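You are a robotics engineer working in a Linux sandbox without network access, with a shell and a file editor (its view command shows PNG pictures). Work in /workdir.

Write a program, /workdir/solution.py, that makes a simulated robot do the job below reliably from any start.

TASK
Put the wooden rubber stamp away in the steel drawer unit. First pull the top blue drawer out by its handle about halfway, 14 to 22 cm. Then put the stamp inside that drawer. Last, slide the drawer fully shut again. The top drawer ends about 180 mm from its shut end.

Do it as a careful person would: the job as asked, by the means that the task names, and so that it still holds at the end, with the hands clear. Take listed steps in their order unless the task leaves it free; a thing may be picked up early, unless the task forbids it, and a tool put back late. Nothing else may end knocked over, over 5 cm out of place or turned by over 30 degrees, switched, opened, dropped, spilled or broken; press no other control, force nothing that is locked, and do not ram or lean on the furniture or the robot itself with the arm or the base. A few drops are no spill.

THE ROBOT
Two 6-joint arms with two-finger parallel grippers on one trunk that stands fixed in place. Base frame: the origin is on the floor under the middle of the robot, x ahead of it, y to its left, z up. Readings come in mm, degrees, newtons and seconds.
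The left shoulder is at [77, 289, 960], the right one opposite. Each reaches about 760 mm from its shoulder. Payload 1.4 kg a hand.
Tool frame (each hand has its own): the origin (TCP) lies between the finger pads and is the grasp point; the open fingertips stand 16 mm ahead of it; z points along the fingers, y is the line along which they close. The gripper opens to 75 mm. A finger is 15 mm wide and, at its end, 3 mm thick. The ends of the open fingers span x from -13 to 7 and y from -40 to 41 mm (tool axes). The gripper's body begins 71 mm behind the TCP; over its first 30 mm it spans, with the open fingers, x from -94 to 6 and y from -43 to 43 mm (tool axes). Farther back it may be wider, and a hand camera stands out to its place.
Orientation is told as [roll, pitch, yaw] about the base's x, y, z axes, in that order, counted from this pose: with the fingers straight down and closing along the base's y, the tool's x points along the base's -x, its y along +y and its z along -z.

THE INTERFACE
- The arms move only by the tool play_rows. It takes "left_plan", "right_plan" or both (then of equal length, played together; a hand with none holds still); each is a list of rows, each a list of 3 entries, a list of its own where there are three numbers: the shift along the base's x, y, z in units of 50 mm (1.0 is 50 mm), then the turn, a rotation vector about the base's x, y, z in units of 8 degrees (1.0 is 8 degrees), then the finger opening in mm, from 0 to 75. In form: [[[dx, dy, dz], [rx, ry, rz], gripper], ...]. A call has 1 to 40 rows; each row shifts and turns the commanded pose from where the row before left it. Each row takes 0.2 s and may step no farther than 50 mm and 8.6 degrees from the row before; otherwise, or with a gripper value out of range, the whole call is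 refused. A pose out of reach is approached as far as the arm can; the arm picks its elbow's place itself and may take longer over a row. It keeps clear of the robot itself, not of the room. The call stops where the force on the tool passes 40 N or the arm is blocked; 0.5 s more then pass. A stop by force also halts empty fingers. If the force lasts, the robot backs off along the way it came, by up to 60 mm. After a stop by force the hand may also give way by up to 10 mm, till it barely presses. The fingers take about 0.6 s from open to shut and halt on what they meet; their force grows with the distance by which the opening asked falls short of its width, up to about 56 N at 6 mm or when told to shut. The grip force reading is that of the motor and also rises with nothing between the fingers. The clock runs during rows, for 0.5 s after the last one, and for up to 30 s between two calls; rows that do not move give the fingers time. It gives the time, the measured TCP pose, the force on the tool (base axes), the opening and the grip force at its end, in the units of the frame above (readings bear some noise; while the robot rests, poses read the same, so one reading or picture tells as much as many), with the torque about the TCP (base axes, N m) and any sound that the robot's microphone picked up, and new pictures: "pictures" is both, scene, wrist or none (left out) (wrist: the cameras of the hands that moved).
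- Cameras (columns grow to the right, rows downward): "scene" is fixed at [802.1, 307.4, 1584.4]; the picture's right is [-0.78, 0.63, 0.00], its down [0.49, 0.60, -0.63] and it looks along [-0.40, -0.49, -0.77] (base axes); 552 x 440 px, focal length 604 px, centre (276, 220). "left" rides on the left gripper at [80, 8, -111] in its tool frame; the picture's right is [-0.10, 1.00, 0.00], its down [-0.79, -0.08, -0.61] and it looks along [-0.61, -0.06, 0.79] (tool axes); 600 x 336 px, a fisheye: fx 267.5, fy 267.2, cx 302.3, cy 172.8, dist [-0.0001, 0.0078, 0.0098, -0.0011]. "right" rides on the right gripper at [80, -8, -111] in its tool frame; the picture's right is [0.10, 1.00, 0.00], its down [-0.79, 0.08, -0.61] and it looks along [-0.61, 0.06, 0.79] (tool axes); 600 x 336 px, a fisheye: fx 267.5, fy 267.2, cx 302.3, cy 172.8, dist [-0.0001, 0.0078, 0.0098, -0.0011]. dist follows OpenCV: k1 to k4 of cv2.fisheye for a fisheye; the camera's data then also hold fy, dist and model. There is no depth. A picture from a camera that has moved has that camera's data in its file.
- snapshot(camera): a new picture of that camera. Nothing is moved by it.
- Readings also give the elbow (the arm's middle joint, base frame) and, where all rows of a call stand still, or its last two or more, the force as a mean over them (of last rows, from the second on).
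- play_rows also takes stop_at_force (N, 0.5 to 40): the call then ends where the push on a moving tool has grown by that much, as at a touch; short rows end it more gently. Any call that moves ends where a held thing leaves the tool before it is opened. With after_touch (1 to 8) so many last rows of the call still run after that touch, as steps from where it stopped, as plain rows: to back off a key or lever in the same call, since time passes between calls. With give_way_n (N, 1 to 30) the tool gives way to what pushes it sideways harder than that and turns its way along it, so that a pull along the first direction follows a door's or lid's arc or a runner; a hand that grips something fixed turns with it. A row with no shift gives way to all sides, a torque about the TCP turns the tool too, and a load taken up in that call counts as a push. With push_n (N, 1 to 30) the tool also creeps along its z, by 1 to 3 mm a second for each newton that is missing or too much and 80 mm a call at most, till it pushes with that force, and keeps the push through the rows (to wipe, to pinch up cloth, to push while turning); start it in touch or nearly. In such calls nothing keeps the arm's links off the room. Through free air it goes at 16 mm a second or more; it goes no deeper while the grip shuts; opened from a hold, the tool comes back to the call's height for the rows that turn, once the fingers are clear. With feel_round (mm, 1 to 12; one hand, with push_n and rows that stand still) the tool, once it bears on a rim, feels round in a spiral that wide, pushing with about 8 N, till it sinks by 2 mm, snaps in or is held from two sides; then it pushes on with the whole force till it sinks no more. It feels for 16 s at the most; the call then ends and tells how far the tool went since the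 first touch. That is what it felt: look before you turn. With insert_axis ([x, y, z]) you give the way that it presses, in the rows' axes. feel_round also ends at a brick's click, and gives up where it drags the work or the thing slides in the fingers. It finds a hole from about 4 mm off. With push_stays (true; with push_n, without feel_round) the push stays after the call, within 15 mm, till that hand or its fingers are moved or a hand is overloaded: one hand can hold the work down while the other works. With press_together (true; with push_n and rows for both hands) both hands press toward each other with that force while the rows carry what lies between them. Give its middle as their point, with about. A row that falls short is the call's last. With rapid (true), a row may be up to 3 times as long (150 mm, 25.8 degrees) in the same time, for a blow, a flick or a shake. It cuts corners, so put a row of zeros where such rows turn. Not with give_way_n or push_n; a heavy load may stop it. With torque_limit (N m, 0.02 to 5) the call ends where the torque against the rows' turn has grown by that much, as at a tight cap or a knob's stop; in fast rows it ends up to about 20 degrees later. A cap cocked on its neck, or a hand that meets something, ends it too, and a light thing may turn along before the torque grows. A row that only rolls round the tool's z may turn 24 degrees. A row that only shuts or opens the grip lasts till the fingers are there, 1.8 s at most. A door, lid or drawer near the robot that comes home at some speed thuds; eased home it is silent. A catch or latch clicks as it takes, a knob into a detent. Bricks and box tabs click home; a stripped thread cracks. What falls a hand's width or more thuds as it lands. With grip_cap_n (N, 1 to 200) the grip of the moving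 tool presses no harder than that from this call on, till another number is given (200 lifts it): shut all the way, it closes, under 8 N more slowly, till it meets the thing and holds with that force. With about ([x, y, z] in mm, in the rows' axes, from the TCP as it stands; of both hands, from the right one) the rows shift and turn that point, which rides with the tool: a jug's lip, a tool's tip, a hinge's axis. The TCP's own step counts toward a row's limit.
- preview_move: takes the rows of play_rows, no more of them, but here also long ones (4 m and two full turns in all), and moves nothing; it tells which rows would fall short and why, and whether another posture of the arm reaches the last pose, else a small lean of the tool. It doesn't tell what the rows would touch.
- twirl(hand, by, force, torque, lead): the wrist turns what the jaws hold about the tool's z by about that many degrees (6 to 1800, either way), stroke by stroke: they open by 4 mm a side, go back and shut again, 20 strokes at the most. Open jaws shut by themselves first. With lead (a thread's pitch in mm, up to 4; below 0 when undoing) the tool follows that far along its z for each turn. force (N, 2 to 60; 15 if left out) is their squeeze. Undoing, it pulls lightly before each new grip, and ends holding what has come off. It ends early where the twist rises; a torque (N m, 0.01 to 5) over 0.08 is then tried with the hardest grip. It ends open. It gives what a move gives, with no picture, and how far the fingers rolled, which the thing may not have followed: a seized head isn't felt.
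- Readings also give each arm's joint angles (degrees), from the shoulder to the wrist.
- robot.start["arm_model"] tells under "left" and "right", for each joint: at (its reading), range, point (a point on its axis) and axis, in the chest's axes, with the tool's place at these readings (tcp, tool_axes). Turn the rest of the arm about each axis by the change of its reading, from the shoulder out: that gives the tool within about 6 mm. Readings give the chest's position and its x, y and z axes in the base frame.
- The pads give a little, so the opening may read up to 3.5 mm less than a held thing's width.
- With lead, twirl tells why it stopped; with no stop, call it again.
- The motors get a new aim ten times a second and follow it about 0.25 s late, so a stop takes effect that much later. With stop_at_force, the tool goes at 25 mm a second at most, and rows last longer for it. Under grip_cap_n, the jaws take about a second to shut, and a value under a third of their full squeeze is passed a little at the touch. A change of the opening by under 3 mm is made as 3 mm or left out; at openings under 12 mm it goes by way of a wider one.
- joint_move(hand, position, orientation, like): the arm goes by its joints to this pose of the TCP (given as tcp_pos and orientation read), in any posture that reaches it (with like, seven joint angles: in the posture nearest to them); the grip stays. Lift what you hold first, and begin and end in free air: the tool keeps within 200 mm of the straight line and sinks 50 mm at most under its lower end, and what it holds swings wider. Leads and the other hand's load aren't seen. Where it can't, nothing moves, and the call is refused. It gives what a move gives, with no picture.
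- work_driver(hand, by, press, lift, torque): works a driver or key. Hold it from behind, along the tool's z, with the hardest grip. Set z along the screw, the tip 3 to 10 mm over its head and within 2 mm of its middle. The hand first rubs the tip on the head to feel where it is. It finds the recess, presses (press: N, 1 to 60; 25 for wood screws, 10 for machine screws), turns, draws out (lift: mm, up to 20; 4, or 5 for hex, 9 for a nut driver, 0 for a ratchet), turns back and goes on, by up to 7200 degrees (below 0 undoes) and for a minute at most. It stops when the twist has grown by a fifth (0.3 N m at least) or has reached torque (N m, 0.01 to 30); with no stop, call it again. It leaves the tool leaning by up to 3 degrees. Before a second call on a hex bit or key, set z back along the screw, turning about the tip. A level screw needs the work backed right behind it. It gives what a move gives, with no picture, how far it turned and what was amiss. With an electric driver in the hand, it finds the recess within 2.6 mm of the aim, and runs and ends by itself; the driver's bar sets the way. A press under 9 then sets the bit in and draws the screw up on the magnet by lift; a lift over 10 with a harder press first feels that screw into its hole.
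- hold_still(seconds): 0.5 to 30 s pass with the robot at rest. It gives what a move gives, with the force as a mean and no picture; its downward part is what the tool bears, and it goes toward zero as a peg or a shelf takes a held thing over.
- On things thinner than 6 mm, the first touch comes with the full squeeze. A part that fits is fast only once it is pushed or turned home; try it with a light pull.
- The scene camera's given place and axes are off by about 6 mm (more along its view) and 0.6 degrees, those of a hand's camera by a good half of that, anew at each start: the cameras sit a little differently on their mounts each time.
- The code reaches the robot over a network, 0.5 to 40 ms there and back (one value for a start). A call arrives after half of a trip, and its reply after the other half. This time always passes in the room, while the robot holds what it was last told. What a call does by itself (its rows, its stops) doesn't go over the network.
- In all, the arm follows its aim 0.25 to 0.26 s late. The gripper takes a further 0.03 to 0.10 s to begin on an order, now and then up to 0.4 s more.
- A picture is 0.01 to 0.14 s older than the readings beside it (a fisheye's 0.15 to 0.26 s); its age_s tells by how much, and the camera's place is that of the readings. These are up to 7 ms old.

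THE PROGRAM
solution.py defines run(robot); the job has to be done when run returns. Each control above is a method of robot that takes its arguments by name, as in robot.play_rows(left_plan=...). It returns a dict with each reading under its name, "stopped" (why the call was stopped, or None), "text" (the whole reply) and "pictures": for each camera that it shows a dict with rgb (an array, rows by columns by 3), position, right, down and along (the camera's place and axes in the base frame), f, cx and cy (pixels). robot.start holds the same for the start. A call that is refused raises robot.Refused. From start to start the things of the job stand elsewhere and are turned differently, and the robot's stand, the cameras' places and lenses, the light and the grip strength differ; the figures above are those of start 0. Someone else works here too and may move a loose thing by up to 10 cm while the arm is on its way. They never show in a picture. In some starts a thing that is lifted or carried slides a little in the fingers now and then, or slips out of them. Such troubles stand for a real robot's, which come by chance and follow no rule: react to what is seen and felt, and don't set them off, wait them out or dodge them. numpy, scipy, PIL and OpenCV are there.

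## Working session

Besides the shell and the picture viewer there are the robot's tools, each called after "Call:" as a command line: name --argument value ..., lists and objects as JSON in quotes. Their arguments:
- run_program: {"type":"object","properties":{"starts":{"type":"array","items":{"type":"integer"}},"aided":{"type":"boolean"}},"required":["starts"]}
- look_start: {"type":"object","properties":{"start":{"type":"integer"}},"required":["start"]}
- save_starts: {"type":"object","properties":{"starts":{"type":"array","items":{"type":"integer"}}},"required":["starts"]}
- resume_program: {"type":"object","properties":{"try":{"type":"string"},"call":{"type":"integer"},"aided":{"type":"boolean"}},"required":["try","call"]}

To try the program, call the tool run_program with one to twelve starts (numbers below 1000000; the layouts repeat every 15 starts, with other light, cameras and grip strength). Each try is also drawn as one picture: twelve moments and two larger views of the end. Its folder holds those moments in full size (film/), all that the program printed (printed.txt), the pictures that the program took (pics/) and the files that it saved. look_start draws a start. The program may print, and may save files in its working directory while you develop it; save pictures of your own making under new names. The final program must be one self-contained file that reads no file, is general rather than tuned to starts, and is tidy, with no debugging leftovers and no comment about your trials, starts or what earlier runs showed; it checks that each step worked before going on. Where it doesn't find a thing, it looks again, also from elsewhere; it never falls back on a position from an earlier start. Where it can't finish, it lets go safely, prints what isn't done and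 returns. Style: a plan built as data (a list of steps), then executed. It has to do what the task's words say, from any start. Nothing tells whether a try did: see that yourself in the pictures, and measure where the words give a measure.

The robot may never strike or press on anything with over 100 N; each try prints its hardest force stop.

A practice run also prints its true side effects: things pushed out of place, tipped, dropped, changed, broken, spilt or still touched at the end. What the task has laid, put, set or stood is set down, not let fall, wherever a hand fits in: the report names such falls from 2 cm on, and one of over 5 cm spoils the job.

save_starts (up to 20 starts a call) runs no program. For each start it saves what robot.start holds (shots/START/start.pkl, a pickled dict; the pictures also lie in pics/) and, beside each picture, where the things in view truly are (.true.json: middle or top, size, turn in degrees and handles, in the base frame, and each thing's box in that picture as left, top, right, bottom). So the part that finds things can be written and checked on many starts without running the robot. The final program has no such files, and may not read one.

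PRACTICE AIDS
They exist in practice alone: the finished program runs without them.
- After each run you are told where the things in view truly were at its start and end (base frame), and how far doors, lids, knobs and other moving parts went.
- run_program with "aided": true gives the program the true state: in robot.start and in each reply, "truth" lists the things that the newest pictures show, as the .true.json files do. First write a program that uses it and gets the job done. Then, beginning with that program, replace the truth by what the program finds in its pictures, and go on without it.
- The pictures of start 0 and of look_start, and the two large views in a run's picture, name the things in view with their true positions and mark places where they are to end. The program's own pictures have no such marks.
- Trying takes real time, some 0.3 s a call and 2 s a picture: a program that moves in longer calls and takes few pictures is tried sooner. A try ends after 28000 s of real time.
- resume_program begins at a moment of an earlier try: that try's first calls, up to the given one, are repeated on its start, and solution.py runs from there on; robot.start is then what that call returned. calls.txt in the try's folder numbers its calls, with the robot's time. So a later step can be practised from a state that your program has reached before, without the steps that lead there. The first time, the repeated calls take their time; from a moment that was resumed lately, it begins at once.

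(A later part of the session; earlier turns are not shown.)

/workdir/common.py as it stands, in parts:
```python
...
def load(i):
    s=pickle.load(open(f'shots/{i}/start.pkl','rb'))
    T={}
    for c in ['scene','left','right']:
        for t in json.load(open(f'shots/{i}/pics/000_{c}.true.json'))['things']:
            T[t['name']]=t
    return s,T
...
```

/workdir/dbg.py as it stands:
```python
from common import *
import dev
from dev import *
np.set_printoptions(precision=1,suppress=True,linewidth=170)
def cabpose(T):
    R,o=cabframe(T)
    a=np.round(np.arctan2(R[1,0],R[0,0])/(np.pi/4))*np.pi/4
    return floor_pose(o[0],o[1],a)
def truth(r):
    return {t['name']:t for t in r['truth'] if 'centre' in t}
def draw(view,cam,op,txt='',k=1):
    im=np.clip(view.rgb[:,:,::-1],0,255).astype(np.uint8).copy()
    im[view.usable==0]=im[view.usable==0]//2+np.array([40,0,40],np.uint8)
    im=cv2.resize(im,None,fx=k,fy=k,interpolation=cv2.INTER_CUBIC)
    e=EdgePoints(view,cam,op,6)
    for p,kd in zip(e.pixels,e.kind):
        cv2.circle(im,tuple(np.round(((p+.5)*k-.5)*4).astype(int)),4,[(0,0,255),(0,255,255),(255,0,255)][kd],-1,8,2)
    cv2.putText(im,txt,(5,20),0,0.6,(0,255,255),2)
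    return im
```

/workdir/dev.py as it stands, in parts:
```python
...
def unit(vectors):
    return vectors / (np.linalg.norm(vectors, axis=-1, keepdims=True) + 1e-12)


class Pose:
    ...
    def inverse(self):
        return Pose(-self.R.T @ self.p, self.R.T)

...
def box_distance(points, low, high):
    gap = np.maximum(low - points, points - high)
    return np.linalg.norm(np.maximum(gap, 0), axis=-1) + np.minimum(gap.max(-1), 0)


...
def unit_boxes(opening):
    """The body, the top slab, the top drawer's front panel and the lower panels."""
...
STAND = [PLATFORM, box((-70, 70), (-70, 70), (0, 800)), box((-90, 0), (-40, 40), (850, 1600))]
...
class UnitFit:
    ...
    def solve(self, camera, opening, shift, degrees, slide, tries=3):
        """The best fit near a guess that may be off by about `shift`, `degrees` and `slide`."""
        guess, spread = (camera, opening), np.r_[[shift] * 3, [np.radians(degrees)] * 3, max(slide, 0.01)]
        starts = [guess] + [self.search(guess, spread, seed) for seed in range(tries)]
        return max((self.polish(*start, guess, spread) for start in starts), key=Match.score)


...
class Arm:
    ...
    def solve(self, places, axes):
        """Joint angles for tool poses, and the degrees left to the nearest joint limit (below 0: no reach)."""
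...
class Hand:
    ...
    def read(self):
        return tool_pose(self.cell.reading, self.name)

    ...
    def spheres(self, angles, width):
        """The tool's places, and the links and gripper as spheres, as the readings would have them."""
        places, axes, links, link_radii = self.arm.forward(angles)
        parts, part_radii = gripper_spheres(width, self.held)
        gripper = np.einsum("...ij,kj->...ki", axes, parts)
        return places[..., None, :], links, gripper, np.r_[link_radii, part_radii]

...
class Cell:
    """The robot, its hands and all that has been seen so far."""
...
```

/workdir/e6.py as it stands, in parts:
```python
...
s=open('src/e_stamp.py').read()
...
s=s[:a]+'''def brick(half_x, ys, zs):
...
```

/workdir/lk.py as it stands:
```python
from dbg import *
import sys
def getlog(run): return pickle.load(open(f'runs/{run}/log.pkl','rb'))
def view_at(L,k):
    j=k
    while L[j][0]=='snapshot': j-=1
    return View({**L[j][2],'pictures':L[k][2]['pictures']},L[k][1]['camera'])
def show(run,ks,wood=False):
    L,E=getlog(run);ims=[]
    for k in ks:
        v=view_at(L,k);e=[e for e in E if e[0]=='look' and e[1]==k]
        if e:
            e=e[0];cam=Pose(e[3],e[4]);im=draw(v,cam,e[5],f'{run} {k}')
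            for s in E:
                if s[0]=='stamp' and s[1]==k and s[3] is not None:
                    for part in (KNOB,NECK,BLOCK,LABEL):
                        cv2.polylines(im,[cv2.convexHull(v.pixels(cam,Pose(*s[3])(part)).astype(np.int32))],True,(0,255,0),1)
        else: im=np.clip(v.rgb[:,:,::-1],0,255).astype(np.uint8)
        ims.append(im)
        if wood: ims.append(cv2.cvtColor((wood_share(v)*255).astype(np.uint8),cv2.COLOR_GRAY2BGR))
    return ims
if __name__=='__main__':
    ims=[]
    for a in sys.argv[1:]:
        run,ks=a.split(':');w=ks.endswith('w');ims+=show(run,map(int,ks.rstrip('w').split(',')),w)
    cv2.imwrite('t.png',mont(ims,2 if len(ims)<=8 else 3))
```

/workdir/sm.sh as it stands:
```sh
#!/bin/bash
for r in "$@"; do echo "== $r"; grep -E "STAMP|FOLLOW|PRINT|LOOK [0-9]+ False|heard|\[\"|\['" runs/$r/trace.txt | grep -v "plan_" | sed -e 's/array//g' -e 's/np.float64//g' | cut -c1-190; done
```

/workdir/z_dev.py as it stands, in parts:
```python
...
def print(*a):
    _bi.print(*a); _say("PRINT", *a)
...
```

View /workdir/runs/013_start51/film.png

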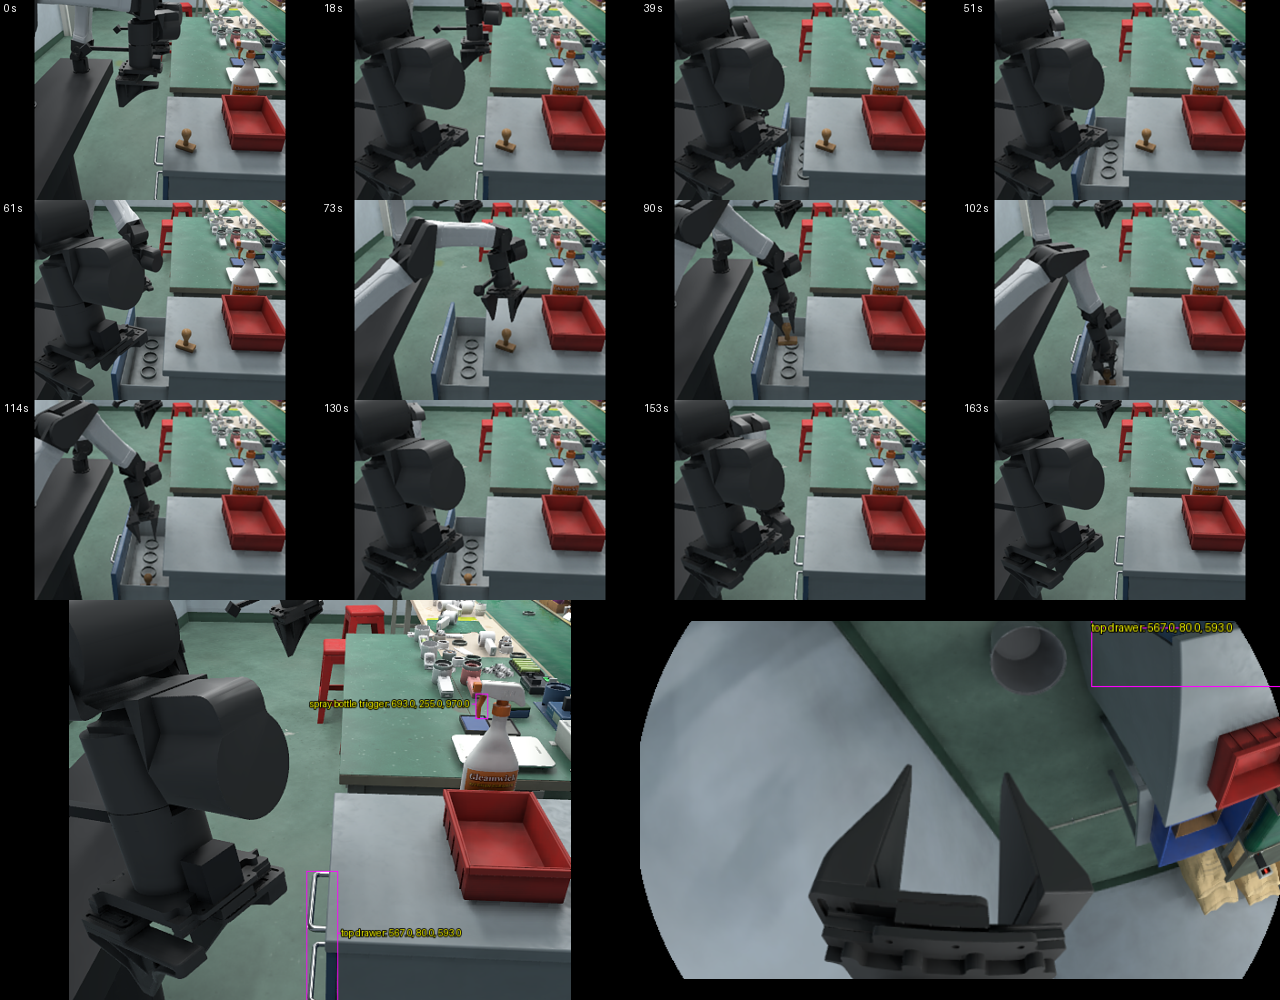

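```bash
cd /workdir && grep -l "leant" runs/*/trace.txt; sed -n '/plan_push/,$p' runs/013_start45/trace.txt | sed -e 's/array//g' -e 's/np.float64//g' | cut -c1-220 | grep -v route; ls runs/013_start45/film; cat > q15.py <<'EOF'
from lk import *
import sys
class FR:
    def __init__(s,st): s.start=st
run=sys.argv[1];L,E=getlog(run);c=Cell(FR(L[0][2]));c.unit=cabpose(load(int(run.split('start')[1])%15)[1])
for k in map(int,sys.argv[2:]):
    n,a,r=L[k];h=c.hands['right_plan' in a];c.reading=r;p=h.read();q,sl=h.arm.solve(p.p,p.R)
    pl,li,gr,ra=h.spheres(q,r[h.name+'_width']);P=np.concatenate([li,pl+gr]);Q=c.unit.inverse()(P)
    print(k,np.degrees(q),r[h.name+'_joint angles'],'z',c.unit.R.T@p.R[:,2]*100,'x',c.unit.R.T@p.R[:,0]*100)
    for nm,PP,B in(('stand',P,STAND),('unit',Q,unit_boxes(0))):
        D=np.array([box_distance(PP,*b)-ra for b in B])
        for j in np.argsort(D.min(0))[:3]: print('   ',nm,'box',D[:,j].argmin(),'sphere',j,'gap %.1f'%D[:,j].min(),PP[j],ra[j])
    print(r['text'][-400:])
EOF
python q15.py 013_start45 79 80
```

```text
runs/011_start29/trace.txt
runs/013_start45/trace.txt
  plan_push ['left', 1.0, 22.0, 20.0, -35.0, 0] 0.8s
66 r t114.8 at [-203.6  332.1 1020. ] lag [ 1.8 -0.7 -3.4] 0.8d F [ 2.8 -0.7 -5. ] w 49.9 op None  
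67 l t118.8 at [244.9 -79.1 732.2] lag [-1.4 -2.4  1. ] 0.6d F [ 0.4 -0.6  2.4] w 0.0 op None  
68 l t119.5 at [245.7 -78.5 732.1] lag [-0.6 -1.7  0.9] 0.7d F [ 0.3 -1.6  2.2] w 0.0 op None  
  LOOK 69 True n207 s0.86 m0.84 op 182.7 true None shift [-0.9  0.2 -6.2] twist [-1.6 -2.1 -4. ] 1.2s
  plan_push ['left', 1.0, 22.0, 20.0, -35.0, 0] 0.0s
70 l t122.5 at [225.1 -57.  684.1] lag [ 0.5 -0.8  1.8] 0.4d F [ 1.3 -0.7  2.2] w 0.0 op None  
71 l t123.3 at [225.1 -57.  684.1] lag [ 0.5 -0.8  1.8] 0.4d F [ 1.6 -0.2  2.2] w 0.0 op None  
  LOOK 72 True n193 s0.82 m0.79 op 181.2 true None shift [-2.3 -0.2 -7. ] twist [-2.1 -2.2 -3.7] 0.7s
  plan_push ['left', 1.0, 24.0, 20.0, -35.0, 0] 0.0s
73 l t125.6 at [210.3 -46.6 650.8] lag [ 0.  -1.5  0.9] 0.5d F [ 0.4 -0.6  2.7] w 0.0 op None  
74 l t126.3 at [210.2 -46.7 650.8] lag [-0.  -1.6  0.9] 0.5d F [ 0.3 -1.3  1.8] w 0.0 op None  
  LOOK 75 True n149 s0.73 m0.74 op 181.9 true None shift [-2.3 -1.1 -8.4] twist [-2.6 -2.1 -3.5] 0.7s
  plan_push ['left', 1.0, 24.0, 20.0, -35.0, 0] 0.0s
76 l t128.6 at [197.5 -32.5 623.1] lag [-0.6 -0.1  2.3] 0.3d F [-0.5 -0.9  2.3] w 0.0 op None  
77 l t132.4 at [ 37.4 -30.1 621.2] lag [14.9  3.9 -2.2] 3.2d F [6.4 0.7 4. ] w 0.0 op None  
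78 l t134.1 at [ 18.7 -30.5 620.6] lag [15.6  3.5 -2.8] 3.4d F [9.8 1.  6.8] w 0.0 op None  
79 l t137.5 at [  9.8 -31.  620.4] lag [14.7  3.  -3. ] 3.4d F [7.6 0.9 5.2] w 0.0 op None  ['heard: thud']
80 l t140.8 at [  9.6 -30.9 619.9] lag [22.5  3.1 -3.5] 4.8d F [17.2  3.2 10.3] w 0.0 op None  ['the left forearm leant on something, up to 24 N']
81 l t142.8 at [ 26.6 -28.2 612.1] lag [ 3.   2.7 -7.8] 0.8d F [-2.8 -0.8 -2.2] w 0.0 op None  ['the left forearm leant on something, up to 26 N']
82 l t144.5 at [ 45.1 -48.4 659.1] lag [ 0.2  2.1 -7.1] 0.5d F [-4.4  0.2 -3.5] w 0.0 op None  
83 l t145.3 at [ 45.2 -48.5 659. ] lag [ 0.2  2.  -7.2] 0.5d F [-2.8 -0.3 -3.2] w 0.0 op None  
  LOOK 84 True n189 s0.77 m0.91 op -2.6 true None shift [ -0.7   0.5 -10.4] twist [-2.7 -2.4 -3.7] 1.4s
85 l t151.9 at [ 428.9 -309.4 1006.7] lag [-4.2 -0.7 -1.7] 0.5d F [-2.  -4.4  2.4] w 0.0 op None  
PRINT The stamp is in the top drawer, and the drawer is shut.
00_0s.png
01_17s.png
02_29s.png
03_42s.png
04_53s.png
05_66s.png
06_83s.png
07_96s.png
08_109s.png
09_123s.png
10_141s.png
11_152s.png
79 [-31.4  75.7  81.7   3.5 -27.1 -81.5] [31.3, 75.7, 0.0, 81.7, 3.5, 62.9, 81.5] z [-39.   37.4 -84.1] x [ 7.1 92.3 37.8]
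    stand box 0 sphere 0 gap 113.6 [175.5 229.8 989.3] 28.0
    stand box 0 sphere 1 gap 147.0 [ 230.1  196.5 1005.6] 28.0
    stand box 0 sphere 17 gap 182.6 [350.1 -41.8 760.4] 19.0
    unit box 1 sphere 11 gap 14.7 [  -1.4 -148.1  777.6] 31.0
    unit box 1 sphere 10 gap 23.2 [  13.3 -144.6  772.3] 31.0
    unit box 2 sphere 42 gap 28.7 [  -0.3 -140.5  675.5] 7.0
.2, -14.6, -29.7]
right_force: [1.4, -0.1, 0.3]
right_torque: [-0.03, -0.02, 0.03]
right_width: 49.9
right_grip_force: 0.1
right_joint angles: [-30.0, 0.0, 0.0, 95.5, 69.9, 89.7, -0.3]
right_elbow: [77.0, -310.0, 1223.9]
left joints allow a turn about the tool's z of: [200.0, -30.0]
chest position: [0.1, 0.2, 959.9]
chest axes: [[1.0, 0.0, 0.0001], [0.0, 1.0, 0.0], [-0.0001, 0.0, 1.0]]
heard: thud
80 [-31.4  76.2  80.    6.1 -27.  -81.6] [31.4, 76.2, 0.0, 80.0, 6.1, 63.0, 81.6] z [-37.   37.7 -84.9] x [ 6.1 92.2 38.3]
    stand box 0 sphere 0 gap 112.7 [175.6 229.6 988.3] 28.0
    stand box 0 sphere 1 gap 145.8 [ 230.3  196.2 1004.1] 28.0
    stand box 0 sphere 6 gap 184.4 [ 295.9  156.1 1023.1] 42.0
    unit box 1 sphere 11 gap 11.3 [  -5.2 -148.5  776.4] 31.0
    unit box 1 sphere 10 gap 19.6 [   9.6 -144.9  771.5] 31.0
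    unit box 2 sphere 42 gap 27.4 [  -1.6 -140.6  674.3] 7.0
 -0.6]
right_torque: [-0.02, 0.0, 0.0]
right_width: 49.9
right_grip_force: 0.0
right_joint angles: [-30.0, 0.0, 0.0, 95.5, 69.9, 89.7, -0.3]
right_elbow: [77.0, -310.0, 1223.9]
left joints allow a turn about the tool's z of: [200.0, -30.0]
the left forearm leant on something, up to 24 N
chest position: [-0.4, 0.5, 959.9]
chest axes: [[1.0, 0.0, 0.0006], [0.0, 1.0, -0.0003], [-0.0006, 0.0003, 1.0]]
```

```bash
cd /workdir && grep -B12 -A3 "leant" runs/011_start29/trace.txt | sed -e 's/array//g' -e 's/np.float64//g' | cut -c1-220; grep plan_push runs/01[123]*/trace.txt | sed -e 's/trace.txt//' -e 's/[0-9.]*s$//' | uniq | cut -c1-90
```

```text
  LOOK 64 True n87 s0.80 m0.72 op 186.8 true 181.5 shift [-3.3 -2.6 12.6] twist [-3.7 -0.4  3.2] 0.9s
  STAMP right (([ 51.5,  96.7, 584. ]), 'standing', True, 0.92, 1.0) true [ 48.1  97.6 584. ] 0.1s
  plan_push ['left', -1.0, 20.0, 0.0, 0.0, 0] 0.5s
  route 0.0s
65 r t111.2 at [-194.9  374.6 1027.1] lag [ 0.4 -1.9 -4.7] 0.8d F [ 4.1  0.6 -3.9] w 50.2 op 181.5  
  route 0.0s
66 l t116.9 at [225.6  -0.7 690.5] lag [-2.  -0.7  2.1] 0.8d F [-0.2 -1.6  2.6] w 0.0 op 181.5  
67 l t117.7 at [225.6  -0.7 690.5] lag [-2.  -0.7  2.1] 0.8d F [-0.8 -0.4  1.6] w 0.0 op 181.5  
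  LOOK 68 True n83 s0.63 m0.64 op 186.0 true 181.5 shift [-4.8 -0.   5.8] twist [-1.   3.3  0.6] 1.2s
69 l t120.4 at [216.8  -0.8 655.3] lag [-0.1 -1.4  1.8] 0.5d F [-0.2 -0.2  3.1] w 0.0 op 181.5  
70 l t121.2 at [216.8  -0.8 655.4] lag [-0.1 -1.4  1.9] 0.5d F [ 0.6 -0.   1.8] w 0.0 op 181.5  
  LOOK 71 True n63 s0.60 m0.61 op 186.0 true 181.5 shift [-5.  -5.4  5.9] twist [-0.8  3.2 -0.4] 0.7s
72 l t123.4 at [201.7  -0.8 622.9] lag [-1.2 -2.2  2.1] 0.2d F [-0.6 -1.7  5.9] w 0.0 op 181.5  ['the left forearm leant on something, up to 10 N']
73 l t127.1 at [ 41.8  -1.3 619.2] lag [19.1 -1.3 -4.4] 4.0d F [6.6 1.6 3.7] w 0.0 op 33.4  
74 l t128.9 at [ 16.5  -1.2 619.3] lag [17.5 -1.2 -4.3] 3.9d F [10.8  0.9  6.5] w 0.0 op 8.1  
75 l t132.2 at [  9.   -1.1 620. ] lag [18.1 -1.1 -3.6] 4.0d F [4.9 0.9 2.6] w 0.0 op 0.9  
runs/011_start17/:  plan_push ['right', -1.0, 20.0, 0.0, 35.0, 0] 
runs/011_start18/:  plan_push ['left', 1.0, 14.0, 10.0, -35.0, 0] 
runs/011_start19/:  plan_push ['right', 1.0, 22.0, 0.0, -35.0, 0] 
runs/011_start20/:  plan_push ['left', 1.0, 16.0, 10.0, -35.0, 0] 
runs/011_start21/:  plan_push ['left', -1.0, -2.0, 0.0, 0.0, 0] 
runs/011_start22/:  plan_push ['right', 1.0, 16.0, -20.0, -35.0, 0] 
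runs/011_start23/:  plan_push ['right', 1.0, 8.0, 0.0, -35.0, 0] 
runs/011_start25/:  plan_push ['left', 1.0, 10.0, 10.0, -35.0, 0] 
runs/011_start26/:  plan_push ['right', 1.0, 22.0, 0.0, -35.0, 0] 
runs/011_start27/:  plan_push ['left', -1.0, 6.0, -20.0, -35.0, 0] 
runs/011_start28/:  plan_push ['left', -1.0, 6.0, 0.0, 0.0, 0] 
runs/011_start28/:  plan_push ['right', 1.0, 4.0, 0.0, 0.0, 0] 
runs/011_start29/:  plan_push ['left', -1.0, 20.0, 0.0, 0.0, 0] 
runs/012_start30/:  plan_push ['left', 1.0, 12.0, 10.0, -35.0, 0] 
runs/012_start31/:  plan_push ['right', 1.0, 6.0, 0.0, 0.0, 0] 
runs/012_start32/:  plan_push ['right', -1.0, 20.0, 0.0, 35.0, 0] 
runs/012_start33/:  plan_push ['left', 1.0, 14.0, 10.0, -35.0, 0] 
runs/012_start34/:  plan_push ['right', 1.0, 22.0, 0.0, -35.0, 0] 
runs/012_start35/:  plan_push ['left', 1.0, 14.0, 10.0, -35.0, 0] 
runs/012_start36/:  plan_push ['left', -1.0, 2.0, 10.0, 0.0, 0] 
runs/012_start37/:  plan_push ['right', 1.0, 22.0, -20.0, -35.0, 0] 
runs/012_start38/:  plan_push ['right', 1.0, 8.0, 0.0, -35.0, 0] 
runs/012_start39/:  plan_push ['left', 1.0, 22.0, 0.0, -35.0, 0] 
runs/012_start41/:  plan_push ['right', 1.0, 22.0, 0.0, -35.0, 0] 
runs/012_start43/:  plan_push ['right', 1.0, 14.0, 0.0, 0.0, 0] 
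runs/012_start43/:  plan_push ['left', -1.0, 6.0, 0.0, 0.0, 0] 
runs/013_start45/:  plan_push ['left', 1.0, 22.0, 20.0, -35.0, 0] 
runs/013_start45/:  plan_push ['left', 1.0, 24.0, 20.0, -35.0, 0] 
runs/013_start46/:  plan_push ['right', 1.0, 6.0, 0.0, 0.0, 0] 
runs/013_start47/:  plan_push ['right', -1.0, 20.0, 0.0, 35.0, 0] 
runs/013_start49/:  plan_push ['right', 1.0, 22.0, 0.0, -35.0, 0] 
runs/013_start51/:  plan_push ['left', -1.0, 0.0, 10.0, 0.0, 0] 
runs/013_start51/:  plan_push ['left', -1.0, -4.0, 10.0, 0.0, 0] 
runs/013_start55/:  plan_push ['left', 1.0, 12.0, 10.0, -35.0, 0] 
runs/013_start55/:  plan_push ['left', 1.0, 10.0, 10.0, -35.0, 0] 
runs/013_start56/:  plan_push ['right', 1.0, 22.0, 0.0, -35.0, 0] 
runs/013_start57/:  plan_push ['left', -1.0, 6.0, -20.0, -35.0, 0] 
runs/013_start57/:  plan_push ['left', -1.0, 4.0, -20.0, -35.0, 0] 
runs/013_start58/:  plan_push ['left', -1.0, 6.0, 0.0, 0.0, 0] 
runs/013_start58/:  plan_push ['left', -1.0, 4.0, 0.0, 0.0, 0] 
runs/013_start59/:  plan_push ['right', 1.0, 26.0, -20.0, -35.0, 0] 
runs/013_start59/:  plan_push ['right', 1.0, 14.0, -20.0, -35.0, 0] 
runs/013_start59/:  plan_push ['right', 1.0, 12.0, -20.0, -35.0, 0] 
runs/013_start66/:  plan_push ['left', -1.0, -2.0, 0.0, 0.0, 0] 
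runs/013_start66/:  plan_push ['left', -1.0, -6.0, 0.0, 0.0, 0] 
runs/013_start73/:  plan_push ['left', -1.0, 6.0, 0.0, 0.0, 0] 
runs/013_start73/:  plan_push ['left', -1.0, 2.0, 0.0, 0.0, 0] 
```

View /workdir/runs/013_start45/film/10_141s.png

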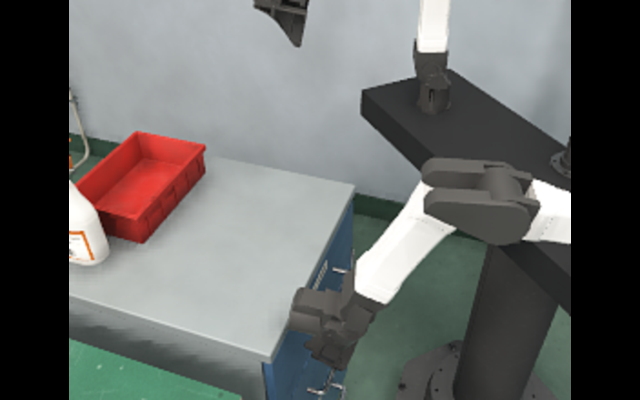

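```bash
cd /workdir && ls && wc -l src/*.py && cat src/a_head.py src/g_arm.py
```

```text
build.sh
cache
cal.py
cal2.py
common.py
dbg.py
dev.py
e1.py
e2.py
e3.py
e4.py
e5.py
e6.py
e7.py
e8.py
e9.py
ed.py
f1.py
f2.py
f3.py
k1.py
k2.py
kin.py
lib0.py
lk.py
m_left_a.png
m_left_b.png
m_right_a.png
m_right_b.png
m_scene_a.png
m_scene_b.png
mont.py
o1.txt
o2.txt
off.py
p1.py
p2.py
p3.py
p4.py
pics
plan1.py
q1.py
q10.py
q11.py
q12.py
q13.py
q14.py
q15.py
q2.py
q3.py
q4.py
q5.py
q6.py
q7.py
q8.py
q9.py
r1.py
r2.py
r3.py
r4.py
r5.py
runs
shots
sim.py
sim2.py
sim3.py
sim4.py
sm.sh
solution.py
src
start0
t.png
t2.png
t2.py
tab.py
v1.py
z1.py
z_dev.py
  163 src/a_head.py
   94 src/b_view.py
  199 src/c_unit.py
   88 src/d_search.py
  168 src/e_stamp.py
   81 src/f_clutter.py
  100 src/g_arm.py
  193 src/h_hand.py
   68 src/i_cell.py
  226 src/j_plan.py
  350 src/k_job.py
 1730 total
"""Put the rubber stamp away in the top drawer of the steel drawer unit.

Lengths are in mm. The unit's frame has its origin on the floor under the middle of the shut
handles; u points out of the drawer fronts, v to the right of one who faces them, z up.
"""
import collections
import itertools
import re

import cv2
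import numpy as np
from scipy.optimize import least_squares
from scipy.spatial.distance import cdist
from scipy.spatial.transform import Rotation

HANDS = ("left", "right")
EX, EY, EZ = np.eye(3)
TOOL_DOWN = np.diag([-1.0, 1.0, -1.0])

# The drawer unit.
TOP_Z, SLAB_Z = 745.0, 725.0
SLAB_FRONT, SLAB_BACK, SLAB_HALF = -33.5, -556.0, 225.0
FRONT_U, PANEL_BACK, FRONT_HALF = -36.0, -53.0, 218.0
PANEL_TOP, PANEL_BOTTOM, FRONTS_BOTTOM = 716.0, 528.0, 80.0
BAR_Z, MID_BAR_Z, LOW_BAR_Z = 632.0, 435.0, 212.0
BAR_HALF, BAR_RADIUS = 80.5, 6.0
LABEL_Z, MID_LABEL_Z, LOW_LABEL_Z = 688.0, 495.0, 289.0
LABEL_HALF_V, LABEL_HALF_Z = 41.0, 12.2
FLOOR_Z, WELL_RIM_Z, WELL_HALF, WELL_FRONT, WELL_BACK = 545.0, 650.0, 186.0, -62.0, -436.0

KNOB_RADIUS = 16.0      # of the stamp

# Finger openings.
OPEN, AROUND_BAR, ROUND_KNOB, OFF_KNOB, SHUT = 75.0, 34.0, 66.0, 50.0, 0.0

PULL = 180.0            # how far the drawer is to come out
PULL_RANGE = (144.0, 214.0)
SELF_GAP = 22.0         # the robot keeps its arms this far from itself
TRANSIT_ROOM = 28.0     # clearance on the way between two pieces of work
HOOKED = AROUND_BAR / 2 - BAR_RADIUS    # from the bar to the TCP when one finger pulls
STRETCH = 5.0           # the readings run this far ahead of a hand that moves the drawer
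WRIST_YIELD = 3.5       # degrees by which the wrist gives way to the drawer's drag
PUSHING = 15.0          # the same when the shut fingers push
PUSHED_AT = 4.0         # the same, as the readings have it while they push
HOVER = 75.0            # the hand looks from this far before it takes the stamp
CARRY_ABOVE = 25.0      # the stamp is carried this far above the unit's top
KNOB_IN_TOOL = np.array([-3.0, 0.0, -5.0])
OUT_OF_REACH = "out of reach"


class Failure(Exception):
    """A step can't be finished."""


# ---------------------------------------------------------------- geometry

def turn(vector):
    return Rotation.from_rotvec(vector).as_matrix()


def turn_deg(axis, degrees):
    return turn(np.radians(degrees) * axis)


def turn_between(start, end):
    """The rotation vector that takes the axes `start` to the axes `end`."""
    return Rotation.from_matrix(end @ start.T).as_rotvec()


def unit(vectors):
    return vectors / (np.linalg.norm(vectors, axis=-1, keepdims=True) + 1e-12)


class Pose:
    """A place with its axes (as columns); `a @ b` chains poses, `a(points)` maps points."""

    def __init__(self, place=(0.0, 0.0, 0.0), axes=np.eye(3)):
        self.p, self.R = np.array(place, float), np.array(axes, float)

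    def __call__(self, points):
        return np.asarray(points, float) @ self.R.T + self.p

    def __matmul__(self, other):
        return Pose(self(other.p), self.R @ other.R)

    def inverse(self):
        return Pose(-self.R.T @ self.p, self.R.T)

    def shifted(self, shift):
        return Pose(self.p + shift, self.R)

    def nudged(self, step, pivot):
        """Turned about `pivot` by step[3:6] and shifted by step[:3]."""
        rotation = turn(step[3:6])
        return Pose(rotation @ (self.p - pivot) + pivot + step[:3], rotation @ self.R)

    def toward(self, other, share):
        return Pose(self.p + share * (other.p - self.p), turn(share * turn_between(self.R, other.R)) @ self.R)

    def apart(self, other):
        """The distance (mm) and the angle (degrees) to another pose."""
        return np.linalg.norm(other.p - self.p), np.degrees(np.linalg.norm(turn_between(self.R, other.R)))


def floor_pose(x, y, yaw):
    return Pose((x, y, 0.0), turn(yaw * EZ))


def ray_box(origin, rays, low, high):
    """Where each ray enters a box (inf for a miss), and the axis of the face that it enters."""
    rays = np.where(np.abs(rays) < 1e-7, 1e-7, rays)
    first, second = (low - origin) / rays, (high - origin) / rays
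    near = np.minimum(first, second)
    enter, leave = near.max(-1), np.maximum(first, second).min(-1)
    return np.where((enter < leave) & (enter > 0), enter, np.inf), near.argmax(-1)


def box_distance(points, low, high):
    gap = np.maximum(low - points, points - high)
    return np.linalg.norm(np.maximum(gap, 0), axis=-1) + np.minimum(gap.max(-1), 0)


def box(u, v, z):
    return np.array([u[0], v[0], z[0]], float), np.array([u[1], v[1], z[1]], float)


def unit_boxes(opening):
    """The body, the top slab, the top drawer's front panel and the lower panels."""
    wide = (-FRONT_HALF, FRONT_HALF)
    return [box((SLAB_BACK, PANEL_BACK), wide, (0, SLAB_Z)),
            box((SLAB_BACK, SLAB_FRONT), (-SLAB_HALF, SLAB_HALF), (SLAB_Z, TOP_Z)),
            box((PANEL_BACK + opening, FRONT_U + opening), wide, (PANEL_BOTTOM, PANEL_TOP)),
            box((PANEL_BACK, FRONT_U), wide, (FRONTS_BOTTOM, PANEL_BOTTOM))]


def well_walls(opening):
    """The side walls of the top drawer."""
    return [box((WELL_BACK + opening, WELL_FRONT + opening), sides, (FLOOR_Z, WELL_RIM_Z))
            for sides in ((-WELL_HALF - 8, -WELL_HALF), (WELL_HALF, WELL_HALF + 8))]


def well_floor(opening):
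    return box((WELL_BACK + opening, PANEL_BACK + opening), (-WELL_HALF - 8, WELL_HALF + 8), (PANEL_BOTTOM, FLOOR_Z))


PLATFORM = box((-110, 150), (-430, 430), (785, 850))
STAND = [PLATFORM, box((-70, 70), (-70, 70), (0, 800)), box((-90, 0), (-40, 40), (850, 1600))]


def stand_distance(points):
    """How far points of the base frame are from the robot's own platform, column and mast."""
    return np.min([box_distance(points, *part) for part in STAND], 0)


def behind_platform(origin, rays):
    return np.isfinite(ray_box(origin, rays, PLATFORM[0] - 8, PLATFORM[1] + 8)[0])


def tool_pose(reading, hand):
    axes = Rotation.from_euler("xyz", reading[hand + "_orientation"], degrees=True).as_matrix()
    return Pose(reading[hand + "_tcp_pos"], axes @ TOOL_DOWN)


# ---------------------------------------------------------------- the arms

class Arm:
    """Closed-form kinematics. Angles: heading, shoulder, elbow, wrist pitch, wrist yaw, roll."""

    def __init__(self, start, hand):
        model = start["arm_model"][hand]
        chest = Pose(start["chest position"], np.array(start["chest axes"]).T)
        base, shoulder, _, elbow, wrist, on_yaw, on_roll = chest(model["point"])
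        tool = chest @ Pose(model["tcp"], np.array(model["tool_axes"]).T)
        yaw_axis = chest.R @ model["axis"][5]
        centre = on_roll + tool.R[:, 2] * ((on_yaw - on_roll) @ tool.R[:, 2])
        centre = on_yaw + yaw_axis * ((centre - on_yaw) @ yaw_axis)
        self.base = np.array([base[0], base[1], shoulder[2]])
        self.lead = np.linalg.norm((shoulder - base)[:2])
        self.upper, self.fore, self.neck = (np.linalg.norm(link) for link in
                                            (elbow - shoulder, wrist - elbow, centre - wrist))
        self.crank = np.radians(model["at"][3]) - np.arccos(unit(elbow - shoulder) @ unit(wrist - elbow))
        self.centre = tool.inverse()(centre)
        limits = np.radians(model["range"])[[0, 1, 3, 4, 5, 6]]
        limits[0] = np.radians((-140, 140))
        limits[2, 0] = self.crank
        limits[4] -= limits[4].mean()
        self.limits = limits

    def solve(self, places, axes):
        """Joint angles for tool poses, and the degrees left to the nearest joint limit (below 0: no reach)."""
        centre = places + axes @ self.centre - self.base
        heading = np.arctan2(centre[..., 1], centre[..., 0])
        ahead, aside = self._plane(heading)
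        x, z = axes[..., 0], axes[..., 2]
        pitch = np.arctan2((z * ahead).sum(-1), z[..., 2]) % (2 * np.pi)
        out = (centre * ahead).sum(-1) - self.lead - self.neck * np.sin(pitch)
        up = centre[..., 2] - self.neck * np.cos(pitch)
        cosine = (out ** 2 + up ** 2 - self.upper ** 2 - self.fore ** 2) / (2 * self.upper * self.fore)
        bend = np.arccos(np.clip(cosine, -1, 1))
        shoulder = np.arctan2(out, up) - np.arctan2(self.fore * np.sin(bend), self.upper + self.fore * np.cos(bend))
        elbow = bend + self.crank
        crest = self._along(ahead, pitch - np.pi / 2)
        angles = np.stack([heading, shoulder, elbow, pitch - shoulder - elbow,
                           np.arcsin(np.clip((z * aside).sum(-1), -1, 1)),
                           np.arctan2(-(x * np.cross(z, crest)).sum(-1), -(x * crest).sum(-1))], -1)
        return angles, np.where(cosine < 1, self.slack(angles), -90 * cosine)

    def slack(self, angles):
        room = np.degrees(np.minimum(angles - self.limits[:, 0], self.limits[:, 1] - angles))
        return (room * (1, 1, 0.5, 1, 1, 1)).min(-1)

    @staticmethod
    def _plane(heading):
        ahead = np.stack([np.cos(heading), np.sin(heading), 0 * heading], -1)
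        return ahead, np.cross(EZ, ahead)

    @staticmethod
    def _along(ahead, angle):
        return np.sin(angle)[..., None] * ahead + np.cos(angle)[..., None] * EZ

    def forward(self, angles):
        """The tool's places and axes, and the arm's links as spheres (centres, radii)."""
        heading, shoulder, elbow, wrist, yaw, roll = np.moveaxis(angles, -1, 0)
        ahead, aside = self._plane(heading)
        at_shoulder = self.base + self.lead * ahead
        at_elbow = at_shoulder + self.upper * self._along(ahead, shoulder)
        at_wrist = at_elbow + self.fore * self._along(ahead, shoulder + elbow - self.crank)
        pitch = shoulder + elbow + wrist
        neck, crest = self._along(ahead, pitch), self._along(ahead, pitch - np.pi / 2)
        centre = at_wrist + self.neck * neck
        z = np.cos(yaw)[..., None] * neck + np.sin(yaw)[..., None] * aside
        x = -np.cos(roll)[..., None] * crest - np.sin(roll)[..., None] * np.cross(z, crest)
        axes = np.stack([x, np.cross(z, x), z], -1)
        forearm = at_elbow + 60 * self._along(ahead, shoulder + elbow - np.pi / 2)
        links = [(at_shoulder + share * (at_elbow - at_shoulder), 28) for share in (0.45, 0.7)]
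        links += [(forearm + share * (at_wrist - forearm), 28) for share in (0.2, 0.4, 0.6, 0.8)]
        links += [(at_elbow, 42), (forearm, 40), (at_wrist, 40)]
        links += [(centre + crest * out, 31) for out in (45, 62, 78)]
        links += [(centre + z * down, 30) for down in (-22, 0, 25, 50, 68)]
        return (centre - axes @ self.centre, axes,
                np.stack([link[0] for link in links], -2), np.array([link[1] for link in links], float))


def gripper_spheres(width, held=None):
    """The gripper, its camera and a held stamp as spheres in the tool frame (centres, radii)."""
    parts = [(90, 0, -116, 19), (60, 0, -116, 7), (30, 0, -116, 7)]
    for side in (1, -1):
        parts += [(x, side * (width / 2 + 18), -62, 8) for x in (3, -28, -56, -84)]
        parts += [(-30, side * (width / 2 + 8), -35, 7), (-3, side * (width / 2 + 2), 0, 7)]
        parts += [(x, side * 36, z, 7) for x in (0, -44, -87) for z in (-78, -94)]
    if held is not None:
        parts += [(*held((x, 0, -48)), 15) for x in (-19, 0, 19)]
    parts = np.array(parts, float)
    return parts[:, :3], parts[:, 3]


def eased(rows):
    """Shares of a way, one for each row, that begin and end gently; `rows` is its length at full speed."""
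    ramp = [speed for speed in (0.35, 0.7) if rows > 2 * speed + 0.5]
    speeds = np.array(ramp + [1.0] * max(int(np.ceil(rows - 2 * sum(ramp))), 0 if ramp else 1) + ramp[::-1])
    return np.cumsum(speeds) / speeds.sum()
```

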